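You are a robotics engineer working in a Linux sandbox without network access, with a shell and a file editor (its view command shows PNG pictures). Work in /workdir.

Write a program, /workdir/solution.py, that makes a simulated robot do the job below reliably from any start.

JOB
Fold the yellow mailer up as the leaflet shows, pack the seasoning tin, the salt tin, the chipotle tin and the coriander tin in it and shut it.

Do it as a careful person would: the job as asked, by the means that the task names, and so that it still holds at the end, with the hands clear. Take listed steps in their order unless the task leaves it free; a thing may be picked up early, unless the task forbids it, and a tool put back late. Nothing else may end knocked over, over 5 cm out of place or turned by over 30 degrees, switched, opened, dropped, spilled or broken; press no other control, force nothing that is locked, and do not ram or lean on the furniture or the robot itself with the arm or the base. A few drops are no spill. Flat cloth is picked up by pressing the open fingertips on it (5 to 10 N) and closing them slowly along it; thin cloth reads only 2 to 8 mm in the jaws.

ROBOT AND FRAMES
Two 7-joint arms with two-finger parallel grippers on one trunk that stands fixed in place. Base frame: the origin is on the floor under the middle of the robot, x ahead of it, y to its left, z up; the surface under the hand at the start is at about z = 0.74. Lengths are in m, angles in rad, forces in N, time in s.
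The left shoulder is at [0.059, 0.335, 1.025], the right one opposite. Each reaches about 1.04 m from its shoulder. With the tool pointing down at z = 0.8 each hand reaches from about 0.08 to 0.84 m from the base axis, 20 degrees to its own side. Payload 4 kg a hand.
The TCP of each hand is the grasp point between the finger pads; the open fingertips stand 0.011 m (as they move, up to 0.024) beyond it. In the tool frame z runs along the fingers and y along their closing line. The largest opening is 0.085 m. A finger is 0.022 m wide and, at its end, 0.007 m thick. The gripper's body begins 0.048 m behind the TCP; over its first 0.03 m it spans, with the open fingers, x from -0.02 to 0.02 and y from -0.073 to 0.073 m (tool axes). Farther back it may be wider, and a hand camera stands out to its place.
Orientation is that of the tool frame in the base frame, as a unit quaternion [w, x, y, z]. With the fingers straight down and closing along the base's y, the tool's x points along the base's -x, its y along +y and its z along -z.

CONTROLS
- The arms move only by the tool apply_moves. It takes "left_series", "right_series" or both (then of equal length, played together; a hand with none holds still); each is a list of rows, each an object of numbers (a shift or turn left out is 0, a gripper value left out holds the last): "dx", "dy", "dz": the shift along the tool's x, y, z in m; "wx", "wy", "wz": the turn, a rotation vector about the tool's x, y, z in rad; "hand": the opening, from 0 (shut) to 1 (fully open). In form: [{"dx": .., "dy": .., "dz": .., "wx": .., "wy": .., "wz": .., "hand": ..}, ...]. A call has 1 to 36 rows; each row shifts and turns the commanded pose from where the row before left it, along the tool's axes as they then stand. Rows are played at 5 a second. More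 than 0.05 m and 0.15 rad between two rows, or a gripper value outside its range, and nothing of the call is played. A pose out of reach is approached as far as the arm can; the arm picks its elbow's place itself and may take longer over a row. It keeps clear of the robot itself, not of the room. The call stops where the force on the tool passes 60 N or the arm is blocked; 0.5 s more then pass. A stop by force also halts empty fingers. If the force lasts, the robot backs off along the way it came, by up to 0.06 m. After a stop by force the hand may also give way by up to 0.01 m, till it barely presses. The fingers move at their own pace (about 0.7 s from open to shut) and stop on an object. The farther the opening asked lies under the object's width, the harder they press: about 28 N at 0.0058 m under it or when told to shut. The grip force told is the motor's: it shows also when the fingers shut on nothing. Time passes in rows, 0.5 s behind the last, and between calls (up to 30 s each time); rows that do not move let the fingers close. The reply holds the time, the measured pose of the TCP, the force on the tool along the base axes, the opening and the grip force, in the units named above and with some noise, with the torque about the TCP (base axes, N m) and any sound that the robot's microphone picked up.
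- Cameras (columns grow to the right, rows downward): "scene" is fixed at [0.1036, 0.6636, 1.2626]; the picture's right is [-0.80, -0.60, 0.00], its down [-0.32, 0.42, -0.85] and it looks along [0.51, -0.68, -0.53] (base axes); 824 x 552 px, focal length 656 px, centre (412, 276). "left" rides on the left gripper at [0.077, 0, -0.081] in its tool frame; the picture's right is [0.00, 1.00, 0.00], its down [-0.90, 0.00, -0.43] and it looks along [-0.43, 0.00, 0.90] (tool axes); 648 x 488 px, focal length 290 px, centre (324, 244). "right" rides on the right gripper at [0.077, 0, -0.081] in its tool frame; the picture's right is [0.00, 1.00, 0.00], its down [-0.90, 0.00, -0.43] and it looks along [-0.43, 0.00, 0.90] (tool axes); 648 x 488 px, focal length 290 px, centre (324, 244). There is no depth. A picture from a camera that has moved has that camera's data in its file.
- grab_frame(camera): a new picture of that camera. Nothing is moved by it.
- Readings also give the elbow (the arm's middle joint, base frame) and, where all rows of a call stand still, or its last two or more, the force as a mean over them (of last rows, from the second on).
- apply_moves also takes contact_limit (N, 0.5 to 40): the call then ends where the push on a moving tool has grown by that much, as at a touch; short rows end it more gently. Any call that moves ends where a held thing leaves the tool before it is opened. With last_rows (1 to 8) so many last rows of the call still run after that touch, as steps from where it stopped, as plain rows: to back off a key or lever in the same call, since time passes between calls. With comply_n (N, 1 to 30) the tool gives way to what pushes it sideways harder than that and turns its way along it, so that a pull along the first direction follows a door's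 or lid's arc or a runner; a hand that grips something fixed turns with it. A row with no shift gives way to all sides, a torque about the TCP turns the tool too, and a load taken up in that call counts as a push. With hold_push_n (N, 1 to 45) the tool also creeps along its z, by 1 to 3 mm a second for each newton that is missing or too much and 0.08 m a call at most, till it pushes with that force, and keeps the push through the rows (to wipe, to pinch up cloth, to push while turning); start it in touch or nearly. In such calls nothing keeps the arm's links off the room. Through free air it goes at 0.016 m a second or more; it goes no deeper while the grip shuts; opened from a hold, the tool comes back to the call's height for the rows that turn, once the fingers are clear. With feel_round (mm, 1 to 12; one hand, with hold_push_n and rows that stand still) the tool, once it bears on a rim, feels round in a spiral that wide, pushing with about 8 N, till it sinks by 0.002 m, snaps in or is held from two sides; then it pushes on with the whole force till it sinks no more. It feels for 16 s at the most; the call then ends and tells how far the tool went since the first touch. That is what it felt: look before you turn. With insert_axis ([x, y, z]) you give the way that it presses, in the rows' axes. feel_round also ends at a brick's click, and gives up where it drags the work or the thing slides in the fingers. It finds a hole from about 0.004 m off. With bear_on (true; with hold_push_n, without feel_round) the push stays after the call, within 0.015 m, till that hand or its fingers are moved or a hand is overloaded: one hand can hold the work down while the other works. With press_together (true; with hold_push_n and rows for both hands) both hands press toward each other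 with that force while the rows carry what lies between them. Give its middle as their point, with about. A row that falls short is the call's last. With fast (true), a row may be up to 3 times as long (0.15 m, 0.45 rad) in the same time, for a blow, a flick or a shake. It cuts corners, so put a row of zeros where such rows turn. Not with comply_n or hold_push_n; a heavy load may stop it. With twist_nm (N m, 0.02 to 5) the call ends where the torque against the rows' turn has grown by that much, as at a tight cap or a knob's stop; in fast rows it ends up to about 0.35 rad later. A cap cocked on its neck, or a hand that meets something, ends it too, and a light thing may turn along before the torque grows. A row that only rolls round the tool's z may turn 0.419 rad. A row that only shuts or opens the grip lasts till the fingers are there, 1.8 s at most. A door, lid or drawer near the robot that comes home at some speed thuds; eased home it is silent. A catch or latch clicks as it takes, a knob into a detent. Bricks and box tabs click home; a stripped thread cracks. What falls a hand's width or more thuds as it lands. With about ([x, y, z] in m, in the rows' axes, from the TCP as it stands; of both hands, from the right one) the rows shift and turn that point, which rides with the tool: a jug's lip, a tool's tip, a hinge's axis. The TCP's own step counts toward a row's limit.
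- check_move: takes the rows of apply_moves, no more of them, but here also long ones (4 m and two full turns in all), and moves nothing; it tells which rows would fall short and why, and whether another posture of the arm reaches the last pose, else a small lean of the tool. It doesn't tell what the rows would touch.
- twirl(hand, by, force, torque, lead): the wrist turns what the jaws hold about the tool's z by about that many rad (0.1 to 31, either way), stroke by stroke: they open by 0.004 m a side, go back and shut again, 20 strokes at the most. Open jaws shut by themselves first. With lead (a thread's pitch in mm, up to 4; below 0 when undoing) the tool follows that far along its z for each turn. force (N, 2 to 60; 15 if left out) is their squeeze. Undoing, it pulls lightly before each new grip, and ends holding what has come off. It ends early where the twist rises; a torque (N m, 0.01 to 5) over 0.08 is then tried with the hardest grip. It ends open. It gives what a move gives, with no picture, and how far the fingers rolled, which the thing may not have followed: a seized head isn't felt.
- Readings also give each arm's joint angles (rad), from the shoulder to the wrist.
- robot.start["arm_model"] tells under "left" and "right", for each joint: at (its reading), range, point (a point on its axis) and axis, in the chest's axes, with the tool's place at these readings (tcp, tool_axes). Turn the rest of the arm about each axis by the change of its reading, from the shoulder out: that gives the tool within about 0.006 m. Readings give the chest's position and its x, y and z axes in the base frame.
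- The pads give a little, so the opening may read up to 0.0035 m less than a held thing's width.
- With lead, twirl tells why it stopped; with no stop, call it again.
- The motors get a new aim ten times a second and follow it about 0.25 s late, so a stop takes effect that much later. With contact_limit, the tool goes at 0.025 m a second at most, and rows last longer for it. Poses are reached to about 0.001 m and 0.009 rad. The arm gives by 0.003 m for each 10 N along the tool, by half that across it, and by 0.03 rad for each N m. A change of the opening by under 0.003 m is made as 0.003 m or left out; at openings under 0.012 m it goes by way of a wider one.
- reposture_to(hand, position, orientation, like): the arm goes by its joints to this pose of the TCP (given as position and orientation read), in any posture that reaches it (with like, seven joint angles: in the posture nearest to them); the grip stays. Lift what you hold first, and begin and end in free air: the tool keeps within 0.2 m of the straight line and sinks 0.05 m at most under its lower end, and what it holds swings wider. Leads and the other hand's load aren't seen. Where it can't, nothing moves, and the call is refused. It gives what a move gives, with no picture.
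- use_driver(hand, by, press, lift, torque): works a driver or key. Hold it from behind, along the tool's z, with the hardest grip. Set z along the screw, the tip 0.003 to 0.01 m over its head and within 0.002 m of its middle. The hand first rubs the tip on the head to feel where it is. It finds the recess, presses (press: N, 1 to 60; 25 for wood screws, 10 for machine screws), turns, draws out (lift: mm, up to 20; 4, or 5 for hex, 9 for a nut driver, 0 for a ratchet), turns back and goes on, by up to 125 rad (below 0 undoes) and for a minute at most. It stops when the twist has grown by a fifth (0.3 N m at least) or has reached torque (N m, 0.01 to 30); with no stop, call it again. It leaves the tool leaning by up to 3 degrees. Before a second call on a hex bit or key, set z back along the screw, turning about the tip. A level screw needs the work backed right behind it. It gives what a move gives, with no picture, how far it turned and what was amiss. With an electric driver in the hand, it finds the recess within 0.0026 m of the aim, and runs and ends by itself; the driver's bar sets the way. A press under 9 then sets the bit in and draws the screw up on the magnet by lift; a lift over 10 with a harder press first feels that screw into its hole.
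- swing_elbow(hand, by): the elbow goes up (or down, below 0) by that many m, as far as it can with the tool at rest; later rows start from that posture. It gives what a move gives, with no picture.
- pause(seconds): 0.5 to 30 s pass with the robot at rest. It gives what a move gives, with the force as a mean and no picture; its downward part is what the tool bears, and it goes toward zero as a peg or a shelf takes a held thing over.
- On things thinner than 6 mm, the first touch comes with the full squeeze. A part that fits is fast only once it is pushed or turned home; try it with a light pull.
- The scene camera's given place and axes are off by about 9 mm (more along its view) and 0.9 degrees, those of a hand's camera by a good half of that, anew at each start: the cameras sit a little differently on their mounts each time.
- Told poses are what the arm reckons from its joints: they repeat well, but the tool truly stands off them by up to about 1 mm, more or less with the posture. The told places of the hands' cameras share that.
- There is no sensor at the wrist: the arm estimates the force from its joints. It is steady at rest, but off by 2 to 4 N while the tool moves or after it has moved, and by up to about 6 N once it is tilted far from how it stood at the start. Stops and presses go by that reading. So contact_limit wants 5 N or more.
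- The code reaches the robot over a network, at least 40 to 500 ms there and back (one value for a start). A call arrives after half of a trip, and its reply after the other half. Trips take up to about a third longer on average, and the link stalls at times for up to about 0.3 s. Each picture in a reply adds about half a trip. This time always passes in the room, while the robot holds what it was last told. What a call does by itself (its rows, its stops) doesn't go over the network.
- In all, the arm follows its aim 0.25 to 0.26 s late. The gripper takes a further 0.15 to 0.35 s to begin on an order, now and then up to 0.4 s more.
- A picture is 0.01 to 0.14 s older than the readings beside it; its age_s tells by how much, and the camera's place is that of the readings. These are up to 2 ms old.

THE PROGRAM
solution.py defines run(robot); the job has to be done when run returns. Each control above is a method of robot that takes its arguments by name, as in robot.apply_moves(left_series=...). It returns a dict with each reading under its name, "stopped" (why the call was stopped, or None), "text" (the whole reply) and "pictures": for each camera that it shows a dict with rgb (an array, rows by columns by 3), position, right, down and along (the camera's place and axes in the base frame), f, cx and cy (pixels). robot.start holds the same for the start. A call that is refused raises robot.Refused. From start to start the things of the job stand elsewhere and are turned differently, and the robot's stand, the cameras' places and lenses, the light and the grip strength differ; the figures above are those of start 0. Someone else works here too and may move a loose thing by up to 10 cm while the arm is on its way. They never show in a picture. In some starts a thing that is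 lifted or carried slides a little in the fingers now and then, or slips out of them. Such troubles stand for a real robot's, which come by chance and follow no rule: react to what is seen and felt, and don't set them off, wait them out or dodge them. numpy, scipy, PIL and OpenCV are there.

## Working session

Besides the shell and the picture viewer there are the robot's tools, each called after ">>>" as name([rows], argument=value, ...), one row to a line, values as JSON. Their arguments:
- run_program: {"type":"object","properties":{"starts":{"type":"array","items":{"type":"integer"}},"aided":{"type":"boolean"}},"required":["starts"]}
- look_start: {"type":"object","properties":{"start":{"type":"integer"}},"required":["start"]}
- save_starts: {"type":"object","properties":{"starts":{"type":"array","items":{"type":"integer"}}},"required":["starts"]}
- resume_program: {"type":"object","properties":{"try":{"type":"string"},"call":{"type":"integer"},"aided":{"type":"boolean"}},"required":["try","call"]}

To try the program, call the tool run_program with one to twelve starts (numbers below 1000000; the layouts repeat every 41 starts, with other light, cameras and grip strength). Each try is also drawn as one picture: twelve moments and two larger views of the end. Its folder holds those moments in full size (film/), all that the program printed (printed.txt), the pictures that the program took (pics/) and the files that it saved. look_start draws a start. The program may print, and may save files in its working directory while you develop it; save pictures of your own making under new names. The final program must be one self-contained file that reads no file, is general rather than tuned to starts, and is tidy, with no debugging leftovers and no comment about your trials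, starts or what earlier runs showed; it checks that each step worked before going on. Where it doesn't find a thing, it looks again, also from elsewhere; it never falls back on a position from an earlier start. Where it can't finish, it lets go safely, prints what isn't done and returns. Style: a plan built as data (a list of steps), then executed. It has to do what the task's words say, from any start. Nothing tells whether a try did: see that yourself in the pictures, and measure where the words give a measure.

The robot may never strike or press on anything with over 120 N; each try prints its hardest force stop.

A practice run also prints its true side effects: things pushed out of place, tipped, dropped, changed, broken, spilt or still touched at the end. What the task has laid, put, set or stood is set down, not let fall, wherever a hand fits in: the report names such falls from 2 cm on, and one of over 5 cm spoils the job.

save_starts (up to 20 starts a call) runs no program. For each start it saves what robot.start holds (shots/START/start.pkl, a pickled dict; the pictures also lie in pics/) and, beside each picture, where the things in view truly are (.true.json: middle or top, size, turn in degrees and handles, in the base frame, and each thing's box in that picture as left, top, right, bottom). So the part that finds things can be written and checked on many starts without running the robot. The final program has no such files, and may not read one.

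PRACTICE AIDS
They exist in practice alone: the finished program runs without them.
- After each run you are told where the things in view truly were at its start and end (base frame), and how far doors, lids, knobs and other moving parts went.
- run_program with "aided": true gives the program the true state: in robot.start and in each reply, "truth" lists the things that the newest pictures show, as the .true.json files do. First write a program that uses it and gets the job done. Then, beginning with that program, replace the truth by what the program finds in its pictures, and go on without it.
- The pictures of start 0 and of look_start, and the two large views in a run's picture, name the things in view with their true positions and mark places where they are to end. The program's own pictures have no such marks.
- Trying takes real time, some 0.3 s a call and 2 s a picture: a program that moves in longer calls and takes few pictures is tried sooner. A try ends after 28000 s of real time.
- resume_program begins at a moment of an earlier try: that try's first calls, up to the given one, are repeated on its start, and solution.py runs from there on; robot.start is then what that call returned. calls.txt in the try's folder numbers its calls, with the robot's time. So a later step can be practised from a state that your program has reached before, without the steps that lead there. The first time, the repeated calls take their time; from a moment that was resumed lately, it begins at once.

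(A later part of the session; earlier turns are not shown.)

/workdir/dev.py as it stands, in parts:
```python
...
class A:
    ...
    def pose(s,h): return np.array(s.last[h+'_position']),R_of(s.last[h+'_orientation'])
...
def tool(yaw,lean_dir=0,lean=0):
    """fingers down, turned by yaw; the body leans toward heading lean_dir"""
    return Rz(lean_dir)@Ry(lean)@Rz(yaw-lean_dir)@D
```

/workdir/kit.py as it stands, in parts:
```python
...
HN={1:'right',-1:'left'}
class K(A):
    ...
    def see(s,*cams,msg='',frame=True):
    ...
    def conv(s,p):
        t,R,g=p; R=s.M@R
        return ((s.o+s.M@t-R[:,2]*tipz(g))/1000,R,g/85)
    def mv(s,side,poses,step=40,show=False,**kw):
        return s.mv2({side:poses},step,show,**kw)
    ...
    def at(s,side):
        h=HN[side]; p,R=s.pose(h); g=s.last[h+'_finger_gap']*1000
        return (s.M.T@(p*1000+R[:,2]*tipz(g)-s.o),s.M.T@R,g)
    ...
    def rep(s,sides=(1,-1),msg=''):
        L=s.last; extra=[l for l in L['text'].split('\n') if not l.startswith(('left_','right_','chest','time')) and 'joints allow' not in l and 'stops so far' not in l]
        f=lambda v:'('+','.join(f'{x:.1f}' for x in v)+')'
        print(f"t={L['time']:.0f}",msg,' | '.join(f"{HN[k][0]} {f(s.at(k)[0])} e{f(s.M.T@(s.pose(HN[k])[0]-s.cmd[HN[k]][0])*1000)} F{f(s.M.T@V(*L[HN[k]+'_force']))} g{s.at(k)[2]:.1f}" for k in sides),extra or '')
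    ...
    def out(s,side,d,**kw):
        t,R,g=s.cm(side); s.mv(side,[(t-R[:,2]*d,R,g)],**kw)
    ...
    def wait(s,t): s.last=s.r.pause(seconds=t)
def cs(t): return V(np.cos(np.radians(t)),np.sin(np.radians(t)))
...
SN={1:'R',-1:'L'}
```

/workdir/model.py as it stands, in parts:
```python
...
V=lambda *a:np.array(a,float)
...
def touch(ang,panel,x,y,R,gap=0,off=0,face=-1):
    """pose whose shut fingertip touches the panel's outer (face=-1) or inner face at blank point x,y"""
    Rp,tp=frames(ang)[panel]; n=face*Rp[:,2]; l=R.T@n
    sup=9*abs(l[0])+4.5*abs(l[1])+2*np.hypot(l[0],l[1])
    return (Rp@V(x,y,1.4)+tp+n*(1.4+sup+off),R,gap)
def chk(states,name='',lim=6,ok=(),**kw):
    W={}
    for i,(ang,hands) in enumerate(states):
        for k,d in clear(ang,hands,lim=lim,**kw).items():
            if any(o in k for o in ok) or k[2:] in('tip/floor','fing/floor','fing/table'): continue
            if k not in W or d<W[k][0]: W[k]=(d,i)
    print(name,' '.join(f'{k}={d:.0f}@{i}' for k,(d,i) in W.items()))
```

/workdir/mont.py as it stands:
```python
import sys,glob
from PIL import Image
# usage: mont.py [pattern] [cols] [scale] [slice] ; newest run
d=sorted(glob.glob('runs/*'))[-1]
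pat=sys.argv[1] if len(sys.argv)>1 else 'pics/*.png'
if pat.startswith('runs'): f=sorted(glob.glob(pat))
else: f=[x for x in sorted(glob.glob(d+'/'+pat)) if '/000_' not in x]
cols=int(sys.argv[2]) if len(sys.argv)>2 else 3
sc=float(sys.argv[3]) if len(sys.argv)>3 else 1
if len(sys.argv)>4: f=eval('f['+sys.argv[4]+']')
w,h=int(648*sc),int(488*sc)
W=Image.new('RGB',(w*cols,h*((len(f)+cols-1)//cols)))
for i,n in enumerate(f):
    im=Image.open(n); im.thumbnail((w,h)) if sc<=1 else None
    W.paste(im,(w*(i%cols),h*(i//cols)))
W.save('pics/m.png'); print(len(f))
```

View /workdir/pics/m.png

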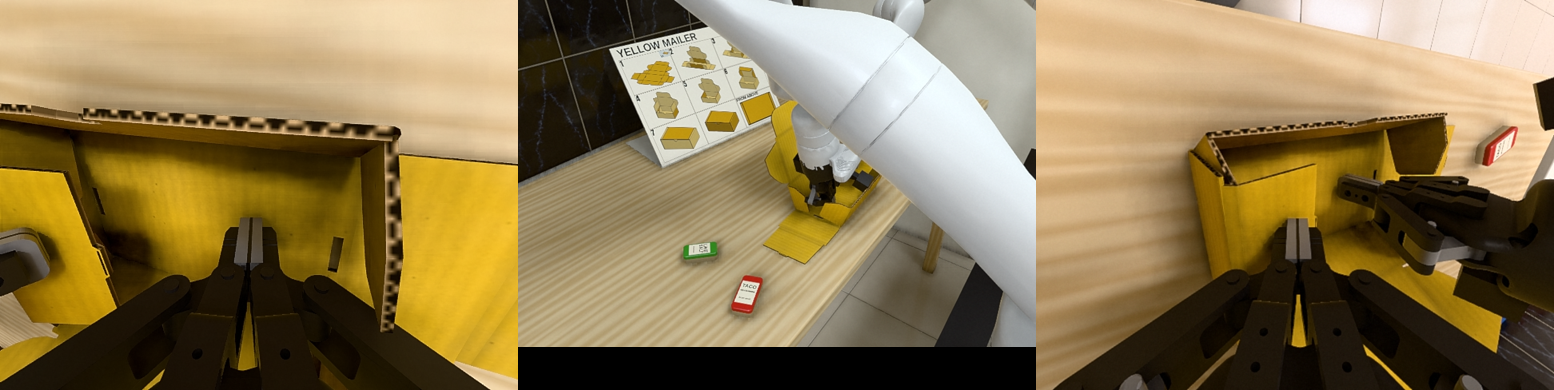

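```bash
cd /workdir && cat >> st1.py <<'E'
def roll(k,s):
    n=SN[s]
    P=lambda o,t,i,x,lean:touch({'outer'+n:o,'top'+n:t,'inner'+n:i},'inner'+n,s*x,-10,tool(s,90,0,lean))
    k.mv(s,[P(96,65,55,190,20),P(95,70,65,193,10)],8,True); k.see(HN[-s],msg='knee more')
    k.wait(4)
    k.out(s,70); k.see(HN[-s],msg='knee set')
    G=lambda xo,gap,z:pose(s,xo-gap/2,0,z,90,0,0,gap)
    k.mv(s,[G(96,50,125)])
    k.mv(s,[G(96,50,80),G(96,50,60)],10,True); k.see(HN[-s],msg='down60')
    k.mv(s,[G(94,48,40),G(92,44,28)],8,True); k.see(HN[-s],msg='down28')
    for g in (32,22,14,10):
        k.mv(s,[G(91,g,25 if g>20 else 22)]*2,8,True); k.see(HN[-s],msg=f'gap{g}')
    k.see('scene',HN[s])
E
cat > solution.py <<'E'
import sys; sys.path.insert(0,'/workdir')
from st1 import *
def run(robot):
    k=K(robot); k.see('right','scene')
    t,R,g=k.at(-1); k.cmd['left']=k.conv((V(t[0],t[1],-16),R,0))[:2]
    roll(k,1)
E
```

```text
(no output)
```

>>> resume_program(try="runs/030_start0", call=132, aided=true)

```text
start 0: the program ran to its end; ended at 332 s after 22 calls; force stops 0; side effects: gift is still touched; gift right inner is still touched; picture: runs/031_start0/film.png
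truly, at the start (base frame, m): yellow mailer middle [0.487, 0.023, 0.741], turned -69.0 degrees; seasoning tin middle [0.431, 0.333, 0.749], turned -157.0 degrees; yellow mailer inside top [0.491, 0.025, 0.743], turned -69.0 degrees; salt tin middle [0.565, 0.308, 0.749], turned 136.0 degrees; chipotle tin middle [0.502, -0.334, 0.749], turned -171.0 degrees; coriander tin middle [0.654, -0.383, 0.749], turned -150.0 degrees; yellow mailer right inner wall middle [0.552, -0.146, 0.741], turned to -0.0 degrees (shut 90.0, open 0.0); yellow mailer right wall top middle [0.54, -0.117, 0.741], turned to -0.0 degrees (shut 90.0, open 0.0); yellow mailer right front ear middle [0.451, -0.105, 0.741], turned to -0.0 degrees (shut 90.0, open 0.0); yellow mailer right outer wall middle [0.529, -0.086, 0.741], turned to -0.0 degrees (shut 90.0, open 0.0); yellow mailer right back ear middle [0.599, -0.049, 0.741], turned to 0.0 degrees (shut 90.0, open 0.0); yellow mailer left back ear middle [0.523, 0.152, 0.741], turned to 0.0 degrees (shut 90.0, open 0.0); yellow mailer left wall top middle [0.434, 0.163, 0.741], turned to -0.0 degrees (shut 90.0, open 0.0); yellow mailer left outer wall middle [0.445, 0.133, 0.741], turned to -0.0 degrees (shut 90.0, open 0.0); yellow mailer left inner wall middle [0.423, 0.193, 0.741], turned to -0.0 degrees (shut 90.0, open 0.0); yellow mailer left lid wing middle [0.601, 0.172, 0.741], turned to 0.0 degrees (shut 90.0, open 0.0)
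truly, at the end (base frame, m): yellow mailer middle [0.456, 0.008, 0.741], turned -87.0 degrees; seasoning tin middle [0.431, 0.333, 0.749], turned -157.0 degrees; yellow mailer inside top [0.46, 0.008, 0.743], turned -87.0 degrees; salt tin middle [0.565, 0.308, 0.749], turned 136.0 degrees; yellow mailer right inner wall middle [0.46, -0.09, 0.799], turned to 70.5 degrees (shut 90.0, open 0.0); yellow mailer right outer wall middle [0.461, -0.099, 0.764], turned to 49.4 degrees (shut 90.0, open 0.0); yellow mailer right wall top middle [0.462, -0.118, 0.789], turned to 45.9 degrees (shut 90.0, open 0.0); yellow mailer right back ear middle [0.501, -0.079, 0.775], turned to 80.3 degrees (shut 90.0, open 0.0); yellow mailer right front ear middle [0.42, -0.082, 0.775], turned to 81.1 degrees (shut 90.0, open 0.0); yellow mailer left front ear middle [0.412, 0.096, 0.775], turned to 77.5 degrees (shut 90.0, open 0.0); yellow mailer left back ear middle [0.493, 0.101, 0.775], turned to 73.3 degrees (shut 90.0, open 0.0); yellow mailer front wall middle [0.395, 0.005, 0.768], turned to 70.0 degrees (shut 90.0, open 0.0); yellow mailer left outer wall middle [0.451, 0.125, 0.741], turned to 0.0 degrees (shut 90.0, open 0.0); yellow mailer back wall middle [0.518, 0.011, 0.769], turned to 69.2 degrees (shut 90.0, open 0.0); yellow mailer right lid wing middle [0.55, -0.086, 0.843], turned to 0.1 degrees (shut 90.0, open 0.0); yellow mailer left wall top middle [0.449, 0.158, 0.742], turned to 0.1 degrees (shut 90.0, open 0.0)
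truly, parts that move: yellow mailer right inner wall turns from 90 (shut) to 0 (open) degrees: -0 at the start, -0 to 80.8 on the way, 70.5 at the end; yellow mailer right wall top turns from 90 (shut) to 0 (open) degrees: -0 at the start, -0.5 to 55 on the way, 45.9 at the end; yellow mailer right front ear turns from 90 (shut) to 0 (open) degrees: -0 at the start, -0 to 123.5 on the way, 81.1 at the end; yellow mailer right outer wall turns from 90 (shut) to 0 (open) degrees: -0 at the start, -0 to 95.4 on the way, 49.4 at the end; yellow mailer right back ear turns from 90 (shut) to 0 (open) degrees: 0 at the start, 0 to 121.7 on the way, 80.3 at the end; yellow mailer left back ear turns from 90 (shut) to 0 (open) degrees: 0 at the start, 0 to 73.4 on the way, 73.3 at the end; yellow mailer left wall top turns from 90 (shut) to 0 (open) degrees: -0 at the start, -0 to 0.1 on the way, 0.1 at the end; yellow mailer left outer wall turns from 90 (shut) to 0 (open) degrees: -0 at the start, -0 to -0 on the way, 0 at the end
```

```bash
cd /workdir && ./L && python3 mont.py 'pics/*.png' 3 0.7 '-9:'
```

```text
/workdir/runs/031_start0
  [] [0.456, 0.008, 0.741] -87.0  back=70 bearL=73 bearR=107 fearL=78 fearR=108 front=71 innerR=51 outerR=95 topR=52
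t=308  r (45.2,-9.9,35.6) e(-0.4,0.1,0.6) F(0.1,-0.0,3.4) g0.0 
  [knee more] [0.456, 0.008, 0.741] -87.0  back=70 bearL=73 bearR=88 fearL=78 fearR=88 front=70 innerR=80 outerR=88 topR=55
  [knee set] [0.456, 0.008, 0.741] -87.0  back=70 bearL=73 bearR=73 fearL=78 fearR=75 front=70 innerR=46 outerR=54 topR=29
t=319  r (71.1,0.4,60.1) e(0.0,0.4,0.0) F(0.6,0.2,3.4) g50.4 
  [down60] [0.456, 0.008, 0.741] -87.0  back=70 bearL=73 bearR=71 fearL=78 fearR=75 front=70 innerR=72 outerR=43 topR=46
t=322  r (67.9,0.6,32.1) e(-2.0,0.4,2.8) F(-1.2,1.6,7.1) g52.0 
  [down28] [0.456, 0.008, 0.741] -87.0  back=71 bearL=73 bearR=121 fearL=78 fearR=123 front=72 innerR=68 outerR=67 topR=47
t=324  r (72.6,0.4,30.5) e(-2.4,0.4,3.3) F(-2.2,0.5,8.2) g48.8 
  [gap32] [0.456, 0.008, 0.741] -87.0  back=69 bearL=73 bearR=106 fearL=78 fearR=108 front=70 innerR=68 outerR=61 topR=47
t=326  r (78.3,0.7,29.4) e(-1.7,0.7,1.5) F(-1.7,0.4,6.1) g48.8 
  [gap22] [0.456, 0.008, 0.741] -87.0  back=69 bearL=73 bearR=93 fearL=78 fearR=94 front=70 innerR=70 outerR=55 topR=46
t=328  r (83.2,0.3,26.2) e(-0.8,0.2,1.1) F(-0.5,1.2,4.8) g48.8 
  [gap14] [0.456, 0.008, 0.741] -87.0  back=69 bearL=73 bearR=84 fearL=78 fearR=85 front=70 innerR=70 outerR=51 topR=46
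t=330  r (85.1,0.5,25.8) e(-0.9,0.4,0.7) F(-0.4,1.7,4.2) g48.8 
  [gap10] [0.456, 0.008, 0.741] -87.0  back=69 bearL=73 bearR=80 fearL=78 fearR=81 front=70 innerR=70 outerR=50 topR=46
  [] [0.456, 0.008, 0.741] -87.0  back=69 bearL=73 bearR=80 fearL=78 fearR=81 front=70 innerR=70 outerR=49 topR=46
9
```

View /workdir/pics/m.png

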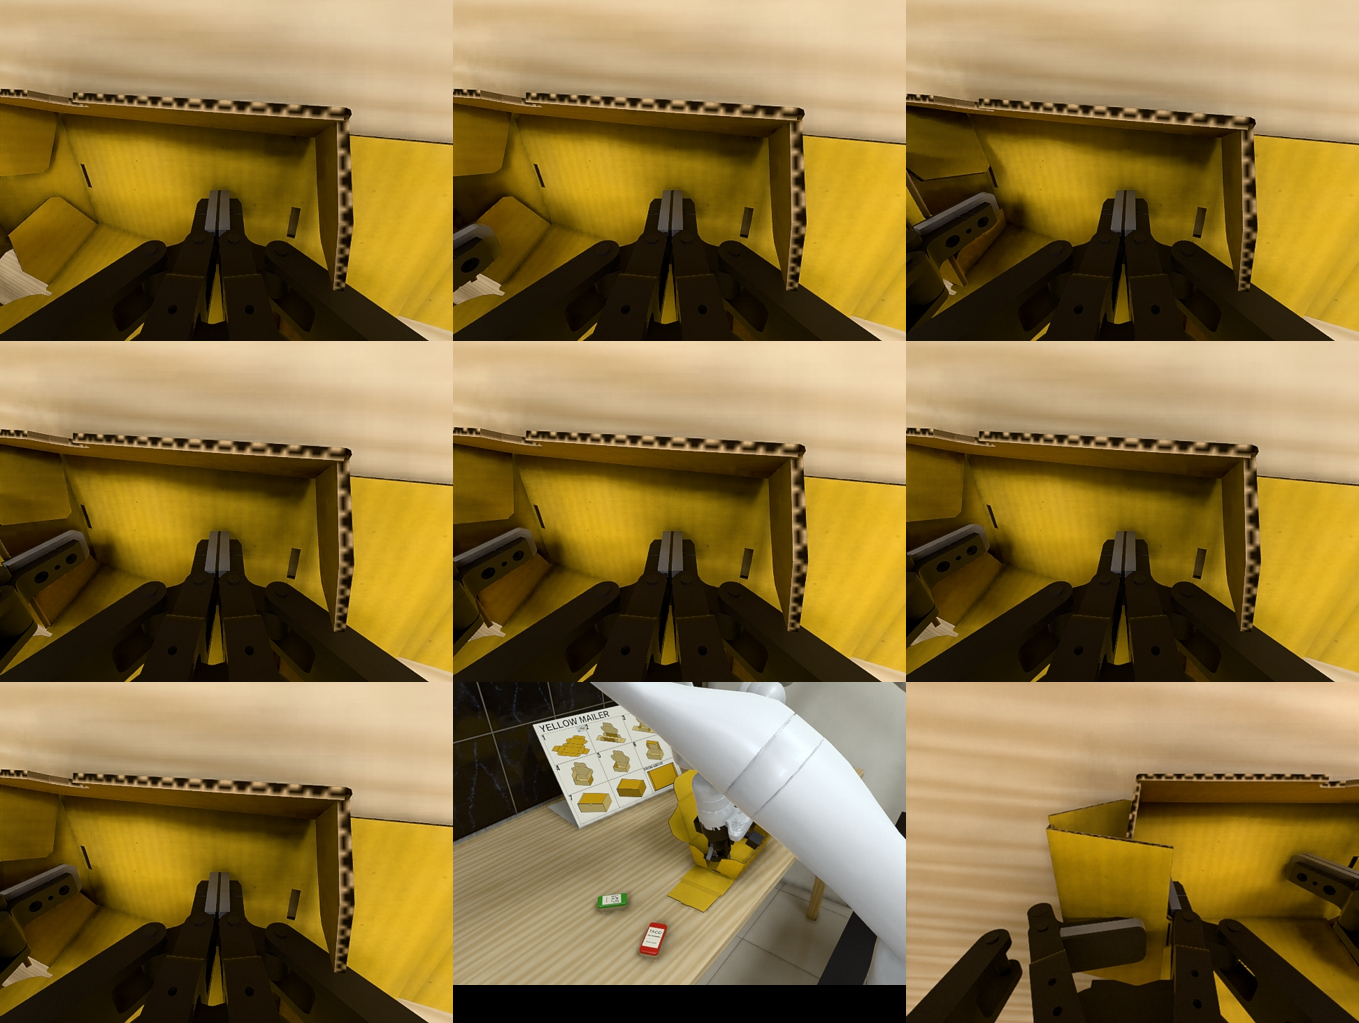

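```bash
cd /workdir && cat >> st1.py <<'E'
def G(s,xo,zo,lean,gap,y=0):
    c=V(xo,zo)-gap/2*cs(-lean); return pose(s,c[0],y,c[1],90,0,lean,gap)
def roll2(k,s):
    n=SN[s]
    p=G(s,130,30,30,85)
    k.mv(s,[(p[0]-p[1][:,2]*90,p[1],85),(p[0]-p[1][:,2]*80,p[1],85)])
    k.mv(s,[p],15,True); k.see(HN[-s],msg='straddle')
    k.mv(s,[G(s,115,35,35,85),G(s,102,40,42,85),G(s,90,42,48,85)],10,True); k.see(HN[-s],msg='upright')
    for a in ((90,42,45,68),(90,42,30,58),(90,38,12,52),(90,28,0,38),(90,22,0,24),(90,20,0,15),(90,20,0,9)):
        k.mv(s,[G(s,*a)]*2,8,True,ramp=True); k.see(HN[-s],msg=str(a))
    k.see('scene',HN[s])
E
grep -n "" runs/031_start0/calls.txt | head -12; cat > solution.py <<'E'
import sys; sys.path.insert(0,'/workdir')
from st1 import *
def run(robot):
    k=K(robot); k.see('right','scene')
    t,R,g=k.at(-1); k.cmd['left']=k.conv((V(t[0],t[1],-16),R,0))[:2]
    roll2(k,1)
E
tail -24 runs/031_start0/calls.txt | head -9
```

```text
1:1 0.2 s grab_frame
2:2 3.2 s apply_moves
3:3 4.7 s apply_moves
4:4 7.6 s apply_moves
5:5 9.6 s apply_moves
6:6 10.0 s grab_frame
7:7 11.9 s apply_moves
8:8 13.4 s apply_moves
9:9 15.6 s apply_moves
10:10 17.5 s apply_moves
11:11 18.0 s grab_frame
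12:12 19.7 s apply_moves
131 304.0 s grab_frame
132 304.7 s grab_frame
133 305.4 s grab_frame
134 306.0 s grab_frame
135 308.0 s apply_moves
136 308.4 s grab_frame
137 313.6 s pause
138 315.1 s apply_moves
139 315.5 s grab_frame
```

>>> resume_program(try="runs/031_start0", call=139, aided=true)

```text
start 0: the program ran to its end; ended at 344 s after 23 calls; force stops 0; side effects: gift is still touched; gift right side is still touched; gift right inner is still touched; picture: runs/032_start0/film.png
truly, at the start (base frame, m): yellow mailer middle [0.487, 0.023, 0.741], turned -69.0 degrees; seasoning tin middle [0.431, 0.333, 0.749], turned -157.0 degrees; yellow mailer inside top [0.491, 0.025, 0.743], turned -69.0 degrees; salt tin middle [0.565, 0.308, 0.749], turned 136.0 degrees; chipotle tin middle [0.502, -0.334, 0.749], turned -171.0 degrees; coriander tin middle [0.654, -0.383, 0.749], turned -150.0 degrees; yellow mailer right inner wall middle [0.552, -0.146, 0.741], turned to -0.0 degrees (shut 90.0, open 0.0); yellow mailer right wall top middle [0.54, -0.117, 0.741], turned to -0.0 degrees (shut 90.0, open 0.0); yellow mailer right front ear middle [0.451, -0.105, 0.741], turned to -0.0 degrees (shut 90.0, open 0.0); yellow mailer right outer wall middle [0.529, -0.086, 0.741], turned to -0.0 degrees (shut 90.0, open 0.0); yellow mailer right back ear middle [0.599, -0.049, 0.741], turned to 0.0 degrees (shut 90.0, open 0.0); yellow mailer left back ear middle [0.523, 0.152, 0.741], turned to 0.0 degrees (shut 90.0, open 0.0); yellow mailer left wall top middle [0.434, 0.163, 0.741], turned to -0.0 degrees (shut 90.0, open 0.0); yellow mailer left outer wall middle [0.445, 0.133, 0.741], turned to -0.0 degrees (shut 90.0,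 open 0.0); yellow mailer left inner wall middle [0.423, 0.193, 0.741], turned to -0.0 degrees (shut 90.0, open 0.0); yellow mailer left lid wing middle [0.601, 0.172, 0.741], turned to 0.0 degrees (shut 90.0, open 0.0)
truly, at the end (base frame, m): yellow mailer middle [0.456, 0.008, 0.741], turned -87.0 degrees; seasoning tin middle [0.431, 0.333, 0.749], turned -157.0 degrees; yellow mailer inside top [0.46, 0.008, 0.743], turned -87.0 degrees; salt tin middle [0.565, 0.308, 0.749], turned 136.0 degrees; yellow mailer right inner wall middle [0.459, -0.065, 0.779], turned to 113.8 degrees (shut 90.0, open 0.0); yellow mailer right wall top middle [0.46, -0.078, 0.802], turned to 42.8 degrees (shut 90.0, open 0.0); yellow mailer right outer wall middle [0.46, -0.081, 0.771], turned to 89.5 degrees (shut 90.0, open 0.0); yellow mailer right front ear middle [0.42, -0.079, 0.775], turned to 89.2 degrees (shut 90.0, open 0.0); yellow mailer right back ear middle [0.5, -0.075, 0.775], turned to 89.3 degrees (shut 90.0, open 0.0); yellow mailer left front ear middle [0.412, 0.096, 0.775], turned to 77.7 degrees (shut 90.0, open 0.0); yellow mailer left back ear middle [0.493, 0.101, 0.775], turned to 73.3 degrees (shut 90.0, open 0.0); yellow mailer front wall middle [0.395, 0.005, 0.768], turned to 70.0 degrees (shut 90.0, open 0.0); yellow mailer left outer wall middle [0.451, 0.125, 0.741], turned to 0.0 degrees (shut 90.0, open 0.0); yellow mailer back wall middle [0.518, 0.011, 0.769], turned to 69.0 degrees (shut 90.0, open 0.0); yellow mailer right lid wing middle [0.55, -0.086, 0.843], turned to 0.1 degrees (shut 90.0, open 0.0); yellow mailer left wall top middle [0.45, 0.158, 0.742], turned to 0.1 degrees (shut 90.0, open 0.0)
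truly, parts that move: yellow mailer right inner wall turns from 90 (shut) to 0 (open) degrees: -0 at the start, -0 to 113.8 on the way, 113.8 at the end; yellow mailer right wall top turns from 90 (shut) to 0 (open) degrees: -0 at the start, -0 to 55 on the way, 42.8 at the end; yellow mailer right front ear turns from 90 (shut) to 0 (open) degrees: -0 at the start, -0 to 107.9 on the way, 89.2 at the end; yellow mailer right outer wall turns from 90 (shut) to 0 (open) degrees: -0 at the start, -0 to 95 on the way, 89.5 at the end; yellow mailer right back ear turns from 90 (shut) to 0 (open) degrees: 0 at the start, 0 to 107 on the way, 89.3 at the end; yellow mailer left back ear turns from 90 (shut) to 0 (open) degrees: 0 at the start, 0 to 73.3 on the way, 73.3 at the end; yellow mailer left wall top turns from 90 (shut) to 0 (open) degrees: -0 at the start, -0 to 0.1 on the way, 0.1 at the end; yellow mailer left outer wall turns from 90 (shut) to 0 (open) degrees: -0 at the start, -0 to -0 on the way, 0 at the end
```

```bash
cd /workdir && ./L && python3 mont.py 'pics/*.png' 3 0.7 '-9:'
```

```text
/workdir/runs/032_start0
  [] [0.456, 0.008, 0.741] -87.0  back=70 bearL=73 bearR=73 fearL=78 fearR=75 front=70 innerR=46 outerR=54 topR=29
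t=322  r (92.8,-0.1,51.3) e(-0.4,-0.1,0.1) F(0.9,-0.8,-0.2) g84.9 
  [straddle] [0.456, 0.008, 0.741] -87.0  back=70 bearL=73 bearR=73 fearL=78 fearR=75 front=70 innerR=46 outerR=54 topR=29
t=325  r (61.3,0.3,73.3) e(-0.3,0.3,-0.3) F(3.6,-0.9,-1.6) g85.1 
  [upright] [0.456, 0.008, 0.741] -87.0  back=70 bearL=73 bearR=89 fearL=78 fearR=89 front=70 innerR=46 outerR=88 topR=29
t=327  r (66.0,0.3,66.2) e(-0.1,0.3,0.1) F(2.8,-0.5,-0.9) g68.3 
  [(90, 42, 45, 68)] [0.456, 0.008, 0.741] -87.0  back=70 bearL=73 bearR=88 fearL=78 fearR=88 front=70 innerR=46 outerR=88 topR=29
t=330  r (65.1,0.0,57.0) e(0.2,-0.0,0.5) F(2.2,0.8,-0.3) g58.4 
  [(90, 42, 30, 58)] [0.456, 0.008, 0.741] -87.0  back=70 bearL=73 bearR=88 fearL=78 fearR=89 front=70 innerR=51 outerR=88 topR=29
t=332  r (64.8,0.1,43.6) e(0.2,0.1,0.4) F(2.4,-0.6,-0.4) g51.3 
  [(90, 38, 12, 52)] [0.456, 0.008, 0.741] -87.0  back=70 bearL=73 bearR=90 fearL=78 fearR=90 front=70 innerR=67 outerR=89 topR=29
t=335  r (71.7,0.3,28.3) e(0.6,0.4,0.4) F(1.1,0.6,4.3) g37.3 
  [(90, 28, 0, 38)] [0.456, 0.008, 0.741] -87.0  back=69 bearL=73 bearR=92 fearL=78 fearR=92 front=70 innerR=88 outerR=89 topR=29
t=337  r (76.8,-0.2,24.4) e(-1.1,-0.1,2.2) F(-0.6,-0.2,5.9) g26.9 
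  [(90, 22, 0, 24)] [0.456, 0.008, 0.741] -87.0  back=69 bearL=73 bearR=89 fearL=78 fearR=89 front=70 innerR=108 outerR=89 topR=29
t=340  r (77.5,-0.1,24.2) e(-4.9,-0.1,3.8) F(-5.4,0.5,6.1) g24.8 
  [(90, 20, 0, 15)] [0.456, 0.008, 0.741] -87.0  back=69 bearL=73 bearR=89 fearL=78 fearR=89 front=70 innerR=112 outerR=89 topR=29
t=342  r (77.8,0.0,24.2) e(-7.5,0.0,3.8) F(-10.0,2.1,5.8) g24.4 
  [(90, 20, 0, 9)] [0.456, 0.008, 0.741] -87.0  back=69 bearL=73 bearR=89 fearL=78 fearR=89 front=70 innerR=114 outerR=90 topR=29
  [] [0.456, 0.008, 0.741] -87.0  back=69 bearL=73 bearR=89 fearL=78 fearR=89 front=70 innerR=114 outerR=90 topR=43
9
```

View /workdir/pics/m.png

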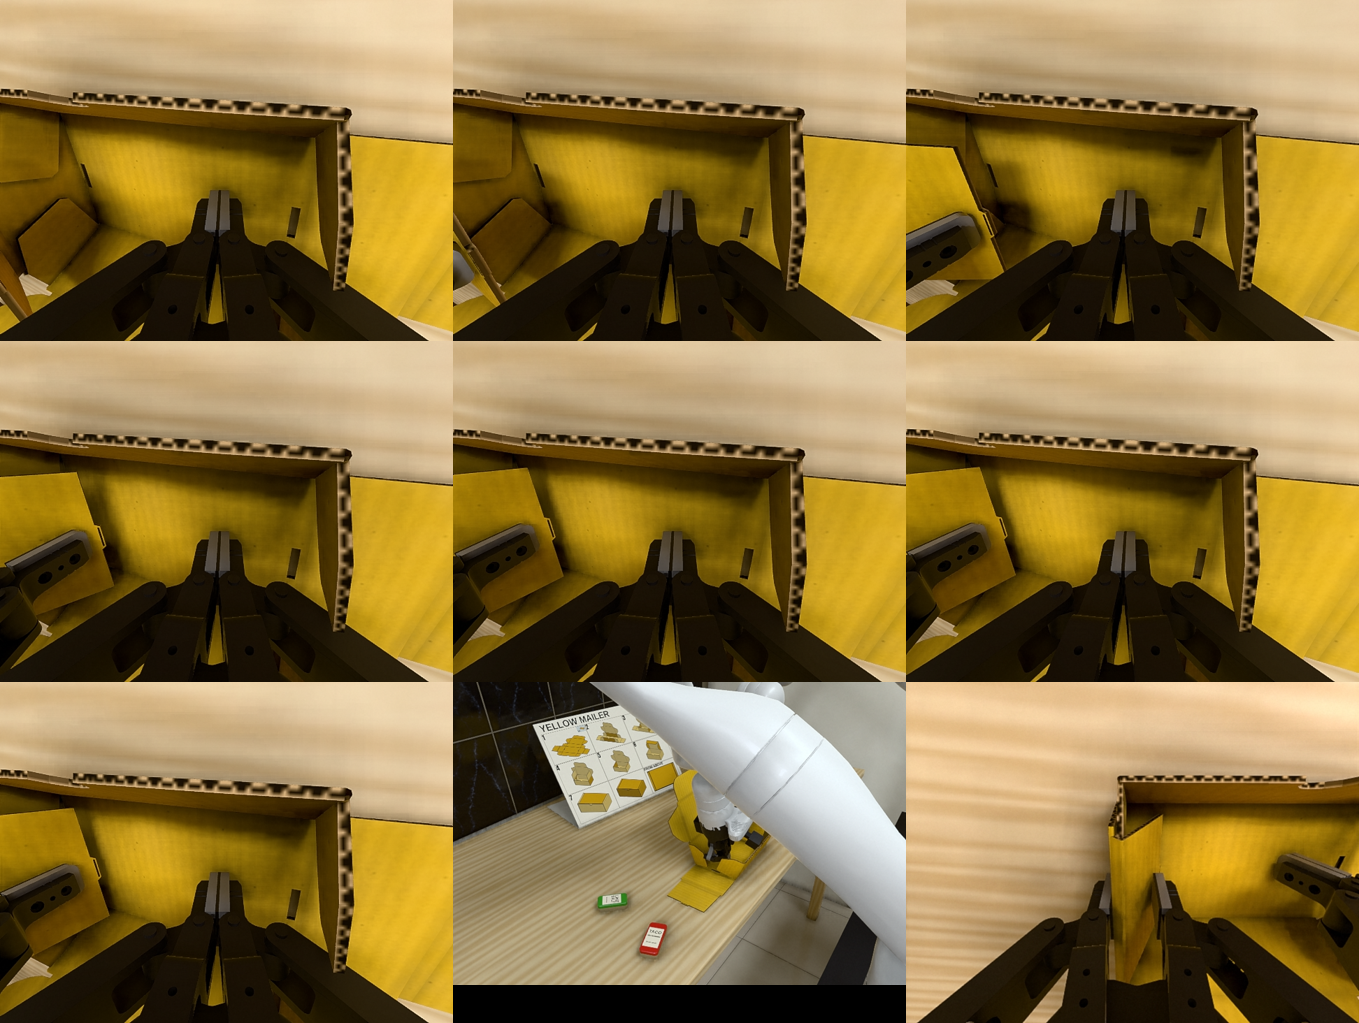

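```bash
cd /workdir; for r in 026 027 028; do echo == $r; cat runs/${r}_start0/log.txt | cut -c1-200 | grep -v "^  joints"; done; sed -n 45,75p runs/028_start0/calls.txt | tr '\n' ';'
```

```text
== 026
  [] [0.48, 0.031, 0.741] -68.0  back=76
t=129  r (25.3,-122.7,0.1) e(0.0,0.0,1.5) F(1.9,0.5,5.2) g0.0 | l (-7.2,19.8,3.7) e(0.0,0.0,0.0) F(-1.9,-5.0,24.2) g0.0 
t=132  r (23.9,-114.8,-0.0) e(-1.1,-4.7,2.0) F(2.1,-8.4,7.4) g0.0 | l (-7.1,19.8,3.8) e(0.1,-0.0,0.1) F(-2.0,-4.8,23.8) g0.0 
t=133  r (24.4,-114.0,-0.0) e(-0.7,-3.9,-0.7) F(1.2,-4.9,0.9) g0.0 | l (-7.0,20.4,3.8) e(0.2,0.5,0.1) F(-2.0,-3.8,23.6) g0.0 
  [] [0.481, 0.031, 0.741] -68.0  back=76
t=134  r (24.4,-113.8,1.2) e(-0.7,-3.9,-2.3) F(1.6,-5.1,-0.8) g0.0 | l (-7.0,20.3,3.5) e(0.1,0.4,-0.2) F(-2.1,-3.9,23.1) g0.0 
  [] [0.481, 0.031, 0.741] -68.0  back=76 front=2
t=136  r (24.8,-113.6,3.8) e(-0.3,-4.1,-2.4) F(0.8,-5.2,-1.5) g0.0 | l (-6.9,20.3,3.5) e(0.3,0.4,-0.2) F(-2.0,-3.7,23.1) g0.0 
  [] [0.481, 0.031, 0.741] -68.0  back=76 front=4
t=138  r (24.7,-113.1,6.6) e(-0.4,-4.0,-2.2) F(0.7,-4.6,-2.5) g0.0 | l (-6.8,20.5,3.5) e(0.4,0.6,-0.2) F(-1.7,-3.6,22.7) g0.0 
  [] [0.481, 0.031, 0.741] -67.0  back=76 front=7
t=143  r (24.2,-113.4,-0.1) e(-0.8,-5.2,1.9) F(2.0,-9.4,7.6) g0.0 | l (-6.7,20.6,3.5) e(0.5,0.7,-0.2) F(-1.4,-3.3,22.7) g0.0 
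t=144  r (24.2,-113.3,-0.1) e(-0.8,-5.2,-0.7) F(1.0,-7.6,3.5) g0.0 | l (-6.7,20.6,3.5) e(0.5,0.7,-0.2) F(-1.5,-3.2,22.7) g0.0 
  [] [0.482, 0.031, 0.741] -67.0  back=76
t=146  r (24.8,-112.5,1.4) e(-0.2,-4.6,-1.9) F(0.9,-5.5,-0.6) g0.0 | l (-6.5,21.2,3.7) e(0.6,1.3,0.0) F(-1.6,-2.5,22.8) g0.0 
  [] [0.482, 0.031, 0.741] -67.0  back=76
t=147  r (24.9,-112.3,3.8) e(-0.2,-4.7,-2.0) F(2.1,-6.1,-0.8) g0.0 | l (-6.5,21.3,3.7) e(0.7,1.4,0.0) F(-1.5,-2.4,22.5) g0.0 
  [] [0.482, 0.031, 0.741] -67.0  back=76 front=4
t=149  r (25.0,-112.0,6.0) e(-0.1,-4.8,-2.4) F(1.9,-5.9,-1.7) g0.0 | l (-6.5,21.3,3.7) e(0.7,1.4,0.0) F(-1.7,-2.3,22.9) g0.0 
  [] [0.482, 0.031, 0.741] -67.0  back=76 front=6
t=154  r (24.5,-112.2,0.0) e(-0.5,-6.0,2.0) F(1.7,-11.9,8.6) g0.0 | l (-6.4,21.4,3.7) e(0.8,1.4,0.0) F(-1.4,-2.0,22.1) g0.0 
t=155  r (24.6,-112.1,0.0) e(-0.5,-5.9,-0.5) F(0.8,-10.1,4.4) g0.0 | l (-6.4,21.4,3.7) e(0.8,1.4,0.0) F(-1.5,-2.0,22.4) g0.0 
  [] [0.484, 0.031, 0.741] -67.0  back=75
t=157  r (24.9,-110.7,1.1) e(-0.1,-4.7,-1.9) F(1.3,-8.0,-0.2) g0.0 | l (-6.3,22.3,3.7) e(0.8,2.4,0.0) F(-1.7,-1.1,20.9) g0.0 
  [] [0.484, 0.031, 0.741] -67.0  back=75
t=158  r (24.9,-110.5,3.1) e(-0.2,-4.9,-2.4) F(1.1,-7.5,-0.8) g0.0 | l (-6.3,22.3,3.7) e(0.8,2.4,0.0) F(-1.7,-1.1,21.1) g0.0 
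  [] [0.484, 0.031, 0.741] -67.0  back=75 front=3
t=160  r (25.3,-110.4,5.3) e(0.2,-5.2,-2.7) F(0.9,-7.7,-1.4) g0.0 | l (-6.2,22.4,3.7) e(1.0,2.4,0.0) F(-1.5,-0.9,21.0) g0.0 
  [] [0.484, 0.031, 0.741] -67.0  back=75 front=6
== 027
  [drag] [0.487, 0.023, 0.741] -69.0  
t=8  r (119.5,-42.6,3.0) e(-1.7,7.0,8.0) F(-1.0,7.3,14.3) g0.0 | l (-78.3,-11.5,2.8) e(-2.9,2.2,7.9) F(-5.1,-0.7,18.3) g0.0 
  [drag] [0.465, 0.003, 0.742] -84.0  
t=16  r (101.8,-5.9,3.0) e(-0.9,8.7,8.0) F(0.9,8.4,12.7) g0.0 | l (-98.4,-3.9,2.6) e(-1.6,0.9,7.6) F(-0.0,-2.3,20.6) g0.0 
  [drag] [0.46, 0.001, 0.742] -87.0  
t=23  r (100.6,2.4,2.9) e(-0.2,9.4,7.9) F(0.9,8.1,15.2) g0.0 | l (-100.3,-1.6,2.5) e(-1.4,0.7,7.5) F(-2.9,-5.4,20.7) g0.0 
  [drag] [0.458, 0.001, 0.742] -88.0  
t=37  r (24.4,-114.9,0.1) e(-0.6,-2.7,2.1) F(-0.2,-3.7,7.6) g0.0 
t=43  r (26.0,-60.2,118.4) e(0.9,-4.0,0.2) F(0.9,-5.8,4.3) g0.0 
  [M] [0.475, 0.0, 0.778] -88.0 45 back=45 front=7 outerL=2 outerR=2
  [floor down] [0.456, 0.009, 0.741] -88.0  back=16 outerL=2
t=75  l (-98.6,42.5,140.8) e(-0.6,-0.5,-0.5) F(2.7,4.7,0.6) g0.0 
  [rod set] [0.456, 0.01, 0.742] -88.0  back=16 outerL=2
t=100  l (-54.9,25.1,38.2) e(0.1,2.1,0.1) F(1.1,7.3,4.1) g0.0 
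  [over] [0.455, 0.01, 0.742] -88.0  back=136 bearL=-2 bearR=-2
t=114  r (170.0,1.1,41.6) e(0.0,0.0,0.0) F(1.3,-0.5,-1.7) g58.9 ['stopped in row 2 (right hand): the held thing left the tool; the commanded pose is now the measured one']
  [back set] [0.455, 0.01, 0.742] -88.0  back=136
t=134  r (24.3,-114.9,-0.0) e(-0.7,-2.9,2.0) F(-0.9,-4.9,5.4) g0.0 
t=135  r (24.3,-114.3,0.0) e(-0.7,-6.1,2.0) F(-0.2,-10.5,7.2) g0.0 | l (-0.7,19.1,3.6) e(-1.0,2.0,20.6) F(-8.3,-3.8,44.8) g0.0 
t=138  r (25.8,-92.7,42.0) e(0.7,-7.9,1.6) F(2.6,-12.6,7.5) g0.0 
  [lifted] [0.457, 0.009, 0.741] -87.0  back=78 front=48
== 028
  [] [0.457, 0.009, 0.741] -87.0  back=78 front=24
t=155  r (34.8,-21.4,36.7) e(-0.1,-0.7,1.9) F(1.1,-5.7,1.8) g0.0 
  [over] [0.458, 0.008, 0.741] -87.0  back=78 fearL=-5 fearR=-5 front=137
  [front set] [0.458, 0.008, 0.741] -87.0  back=78 front=81
t=182  r (73.0,-23.9,34.9) e(0.4,0.3,0.2) F(2.4,-0.4,-0.4) g0.0 
  [fear over] [0.458, 0.008, 0.741] -87.0  back=78 fearR=128 front=79
t=199  r (69.9,29.4,37.4) e(1.3,-0.8,-0.0) F(3.4,-1.4,-2.2) g0.0 
  [bear over] [0.458, 0.008, 0.741] -87.0  back=72 bearR=124 fearR=75 front=76
  [bear set] [0.458, 0.008, 0.741] -87.0  back=72 bearR=72 fearR=75 front=76
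t=230  l (-72.0,-29.1,38.6) e(0.8,-1.8,2.1) F(-1.8,0.9,1.1) g0.0 
  [fear over] [0.455, 0.009, 0.741] -87.0  back=72 bearR=72 fearL=133 fearR=74 front=76
t=247  l (-68.7,31.8,40.3) e(-0.2,-2.1,1.5) F(0.1,0.5,1.4) g0.0 
  [bear over] [0.456, 0.01, 0.741] -87.0  back=73 bearL=126 bearR=72 fearL=78 fearR=74 front=71
  [bear set] [0.456, 0.01, 0.741] -87.0  back=72 bearL=73 bearR=72 fearL=78 fearR=74 front=71
45 108.5 s grab_frame;46 111.2 s apply_moves;47 112.9 s apply_moves;48 114.2 s apply_moves;49 114.6 s grab_frame;50 121.8 s apply_moves;51 125.7 s apply_moves;52 127.2 s apply_moves;53 128.9 s apply_moves;54 131.2 s apply_moves;55 132.4 s apply_moves;56 134.1 s apply_moves;57 135.4 s apply_moves;58 138.2 s apply_moves;59 141.1 s pause;60 141.6 s grab_frame;61 143.5 s apply_moves;62 144.0 s grab_frame;63 144.6 s grab_frame;64 150.0 s apply_moves;65 155.3 s apply_moves;66 163.3 s pause;67 163.7 s grab_frame;68 166.5 s apply_moves;69 167.8 s apply_moves;70 168.2 s grab_frame;71 175.7 s apply_moves;72 177.5 s apply_moves;73 181.8 s apply_moves;74 188.8 s pause;75 189.2 s grab_frame;
```

```bash
cd /workdir && cat > solution.py <<'E'
import sys; sys.path.insert(0,'/workdir')
from st1 import *
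def run(robot):
    k=K(robot); k.see('left','scene')
    t,R,g=k.at(-1); k.cmd['left']=k.conv((V(t[0],t[1],-18),R,0))[:2]
    P=lambda t,lean,r=45:touch({'front':t},'front',35,-51.4-r,tool(1,-90,-85,lean))
    for t in (145,152,160,168):
        k.mv(1,[P(t,20)],4); k.wait(1.5); k.rep([1]); k.see('left',msg=f'over{t}')
    k.wait(6); k.rep([1])
    k.mv(1,[P(t,l) for t,l in ((140,22),(120,25),(100,28),(85,30),(70,30))],12)
    k.out(1,50)
    k.see('left',msg='front set')
E
```

```text
(no output)
```

>>> resume_program(try="runs/028_start0", call=67, aided=true)

```text
start 0: the program ran to its end; ended at 195 s after 18 calls; force stops 0; side effects: gift is still touched; picture: runs/033_start0/film.png
truly, at the start (base frame, m): yellow mailer middle [0.487, 0.023, 0.741], turned -69.0 degrees; seasoning tin middle [0.431, 0.333, 0.749], turned -157.0 degrees; yellow mailer inside top [0.491, 0.025, 0.743], turned -69.0 degrees; salt tin middle [0.565, 0.308, 0.749], turned 136.0 degrees; chipotle tin middle [0.502, -0.334, 0.749], turned -171.0 degrees; coriander tin middle [0.654, -0.383, 0.749], turned -150.0 degrees; yellow mailer right inner wall middle [0.552, -0.146, 0.741], turned to -0.0 degrees (shut 90.0, open 0.0); yellow mailer right wall top middle [0.54, -0.117, 0.741], turned to -0.0 degrees (shut 90.0, open 0.0); yellow mailer right front ear middle [0.451, -0.105, 0.741], turned to -0.0 degrees (shut 90.0, open 0.0); yellow mailer right outer wall middle [0.529, -0.086, 0.741], turned to -0.0 degrees (shut 90.0, open 0.0); yellow mailer right back ear middle [0.599, -0.049, 0.741], turned to 0.0 degrees (shut 90.0, open 0.0); yellow mailer left back ear middle [0.523, 0.152, 0.741], turned to 0.0 degrees (shut 90.0, open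 0.0); yellow mailer left wall top middle [0.434, 0.163, 0.741], turned to -0.0 degrees (shut 90.0, open 0.0); yellow mailer left outer wall middle [0.445, 0.133, 0.741], turned to -0.0 degrees (shut 90.0, open 0.0); yellow mailer left inner wall middle [0.423, 0.193, 0.741], turned to -0.0 degrees (shut 90.0, open 0.0); yellow mailer left lid wing middle [0.601, 0.172, 0.741], turned to 0.0 degrees (shut 90.0, open 0.0)
truly, at the end (base frame, m): yellow mailer middle [0.458, 0.008, 0.741], turned -87.0 degrees; seasoning tin middle [0.431, 0.333, 0.749], turned -157.0 degrees; yellow mailer inside top [0.462, 0.008, 0.743], turned -87.0 degrees; salt tin middle [0.565, 0.308, 0.749], turned 136.0 degrees; chipotle tin middle [0.502, -0.334, 0.749], turned -171.0 degrees; coriander tin middle [0.654, -0.383, 0.749], turned -150.0 degrees; yellow mailer back wall middle [0.516, 0.011, 0.77], turned to 77.6 degrees (shut 90.0, open 0.0); yellow mailer front wall middle [0.41, 0.006, 0.77], turned to 96.0 degrees (shut 90.0, open 0.0); yellow mailer lid middle [0.532, 0.011, 0.847], turned to 0.9 degrees (shut 90.0, open 0.0); yellow mailer left back ear middle [0.511, 0.118, 0.768], turned to -1.3 degrees (shut 90.0, open 0.0); yellow mailer left outer wall middle [0.453, 0.125, 0.742], turned to 0.0 degrees (shut 90.0, open 0.0); yellow mailer right front ear middle [0.399, -0.096, 0.771], turned to -43.2 degrees (shut 90.0, open 0.0); yellow mailer left front ear middle [0.39, 0.106, 0.771], turned to -43.2 degrees (shut 90.0, open 0.0); yellow mailer right back ear middle [0.521, -0.097, 0.768], turned to -1.3 degrees (shut 90.0, open 0.0); yellow mailer left lid wing middle [0.527, 0.109, 0.848], turned to 1.4 degrees (shut 90.0, open 0.0); yellow mailer right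 outer wall middle [0.464, -0.109, 0.742], turned to 0.0 degrees (shut 90.0, open 0.0)
truly, parts that move: yellow mailer right inner wall turns from 90 (shut) to 0 (open) degrees: -0 at the start, -0 to -0 on the way, -0 at the end; yellow mailer right wall top turns from 90 (shut) to 0 (open) degrees: -0 at the start, -0 to -0 on the way, -0 at the end; yellow mailer right front ear turns from 90 (shut) to 0 (open) degrees: -0 at the start, -75.7 to 0.9 on the way, -43.2 at the end; yellow mailer right outer wall turns from 90 (shut) to 0 (open) degrees: -0 at the start, -0 to 0.1 on the way, 0 at the end; yellow mailer right back ear turns from 90 (shut) to 0 (open) degrees: 0 at the start, -1.3 to 0 on the way, -1.3 at the end; yellow mailer left back ear turns from 90 (shut) to 0 (open) degrees: 0 at the start, -1.3 to 0 on the way, -1.3 at the end; yellow mailer left wall top turns from 90 (shut) to 0 (open) degrees: -0 at the start, -0 to 0.1 on the way, 0.1 at the end; yellow mailer left outer wall turns from 90 (shut) to 0 (open) degrees: -0 at the start, -0 to 0.1 on the way, 0 at the end
```

```bash
cd /workdir && ./L
```

```text
/workdir/runs/033_start0
  [] [0.458, 0.008, 0.741] -87.0  back=78 fearL=-5 fearR=-5 front=137
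t=169  r (34.1,-17.8,32.3) e(-0.8,-0.8,1.5) F(0.7,-6.1,4.0) g0.0 
  [over145] [0.458, 0.008, 0.741] -87.0  back=78 fearL=-18 fearR=-18 front=143
t=174  r (34.3,-14.2,27.4) e(-0.6,-1.1,2.2) F(0.7,-6.2,6.4) g0.0 
  [over152] [0.458, 0.008, 0.741] -87.0  back=78 fearL=-36 fearR=-36 front=149
t=178  r (34.5,-10.2,19.7) e(-0.5,-0.6,1.4) F(0.6,-4.9,4.2) g0.0 
  [over160] [0.458, 0.008, 0.741] -87.0  back=78 fearL=-68 fearR=-68 front=158
t=182  r (34.4,-9.4,17.9) e(-0.7,-1.3,4.2) F(2.3,-7.8,10.2) g0.0 
  [over168] [0.458, 0.008, 0.741] -87.0  back=78 fearL=-75 fearR=-75 front=160
t=190  r (34.5,-9.1,17.9) e(-0.6,-1.1,4.2) F(2.4,-7.4,10.0) g0.0 
  [front set] [0.458, 0.008, 0.741] -87.0  back=78 fearL=-43 fearR=-43 front=96
```

```bash
cd /workdir
cat > t1.py <<'E'
from model import *
def earb(t): return float(np.interp(t,[135,143,149,158],[0,-18,-36,-68]))
cs=lambda t:V(np.cos(np.radians(t)),np.sin(np.radians(t)))
# back over-fold
for az,ln,x in ((25,52,55),(15,45,45),(10,40,45),(20,35,45)):
    R2=tool(-1,90,az,ln); S=[]
    for t in (114,122,130,139,148,158):
        a={'back':t,'bearL':earb(t),'bearR':earb(t)}
        S.append((a,{-1:touch(a,'back',-x,97,R2),1:pose(1,168,0,3,0,0,25,60)}))
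    chk(S,f'back {az} {ln}',ok=('tip/back','tip/outer','tip/inner','tip/top','fing/inner'),cx=455)
B={'back':95,'bearL':-37,'bearR':-37}
for H in (pose(-1,68,25,3,90,0,45),pose(-1,68,25,3,90,-5,50),pose(-1,68,22,3,90,0,55)):
  S=[]
  for t in (0,20,40,58):
    c=V(-51.4,-0)+58*cs(t)*[-1,1]-V(6.5,0)
    S.append((dict(B,front=t),{-1:H,1:pose(1,-55,c[0],c[1],0,90,5)}))
  chk(S,'lift',ok=('tip/front',),cx=455)
  S=[]
  for t in (11,40,70,100,125,139,148,158):
    a=dict(B,front=t,fearL=earb(t),fearR=earb(t))
    S.append((a,{-1:H,1:touch(a,'front',-35,-96,tool(1,-90,-80,32))}))
  chk(S,'push',ok=('tip/front',),cx=455)
E
python3 t1.py
```

```text
back 25 52 L.tip/lid=2@5 L.fing/back=1@2 L.fing/lid=4@5 L.link/bearL=0@4 L.fing/bearL=0@5
back 15 45 L.tip/lid=2@5 L.fing/back=1@0 L.fing/lid=3@5 L.cam/wingL=4@0 L.link/bearL=0@5
back 10 40 L.tip/lid=3@5 L.fing/back=1@0 L.fing/lid=3@5 L.cam/wingL=2@0 L.link/bearL=0@5
back 20 35 L.tip/lid=2@5 L.fing/back=2@0 L.fing/lid=4@5 L.link/bearL=0@5
lift L.fing/outerL=3@0 L.link/wingL=0@0 L.palm/wingL=0@0 L.body/wingL=1@0 R.fing/front=4@0 R.cam/L.cam=3@3
push L.fing/outerL=3@0 L.link/wingL=0@0 L.palm/wingL=0@0 L.body/wingL=1@0 R.fing/front=0@0
lift L.fing/outerL=1@0 L.link/outerL=5@0 L.palm/wingL=4@0 R.fing/front=4@0 R.cam/L.cam=6@0
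push L.fing/outerL=1@0 L.link/outerL=5@0 L.palm/wingL=4@0 R.fing/front=0@0
lift L.fing/outerL=0@0 L.link/table=3@0 L.link/wingL=2@0 L.link/outerL=1@0 L.link/topL=1@0 L.link/innerL=1@0 L.palm/table=3@0 L.palm/wingL=0@0 L.palm/innerL=1@0 R.fing/front=4@0 R.cam/L.cam=15@0
push L.fing/outerL=0@0 L.link/table=3@0 L.link/wingL=2@0 L.link/outerL=1@0 L.link/topL=1@0 L.link/innerL=1@0 L.palm/table=3@0 L.palm/wingL=0@0 L.palm/innerL=1@0 R.fing/front=0@0
```

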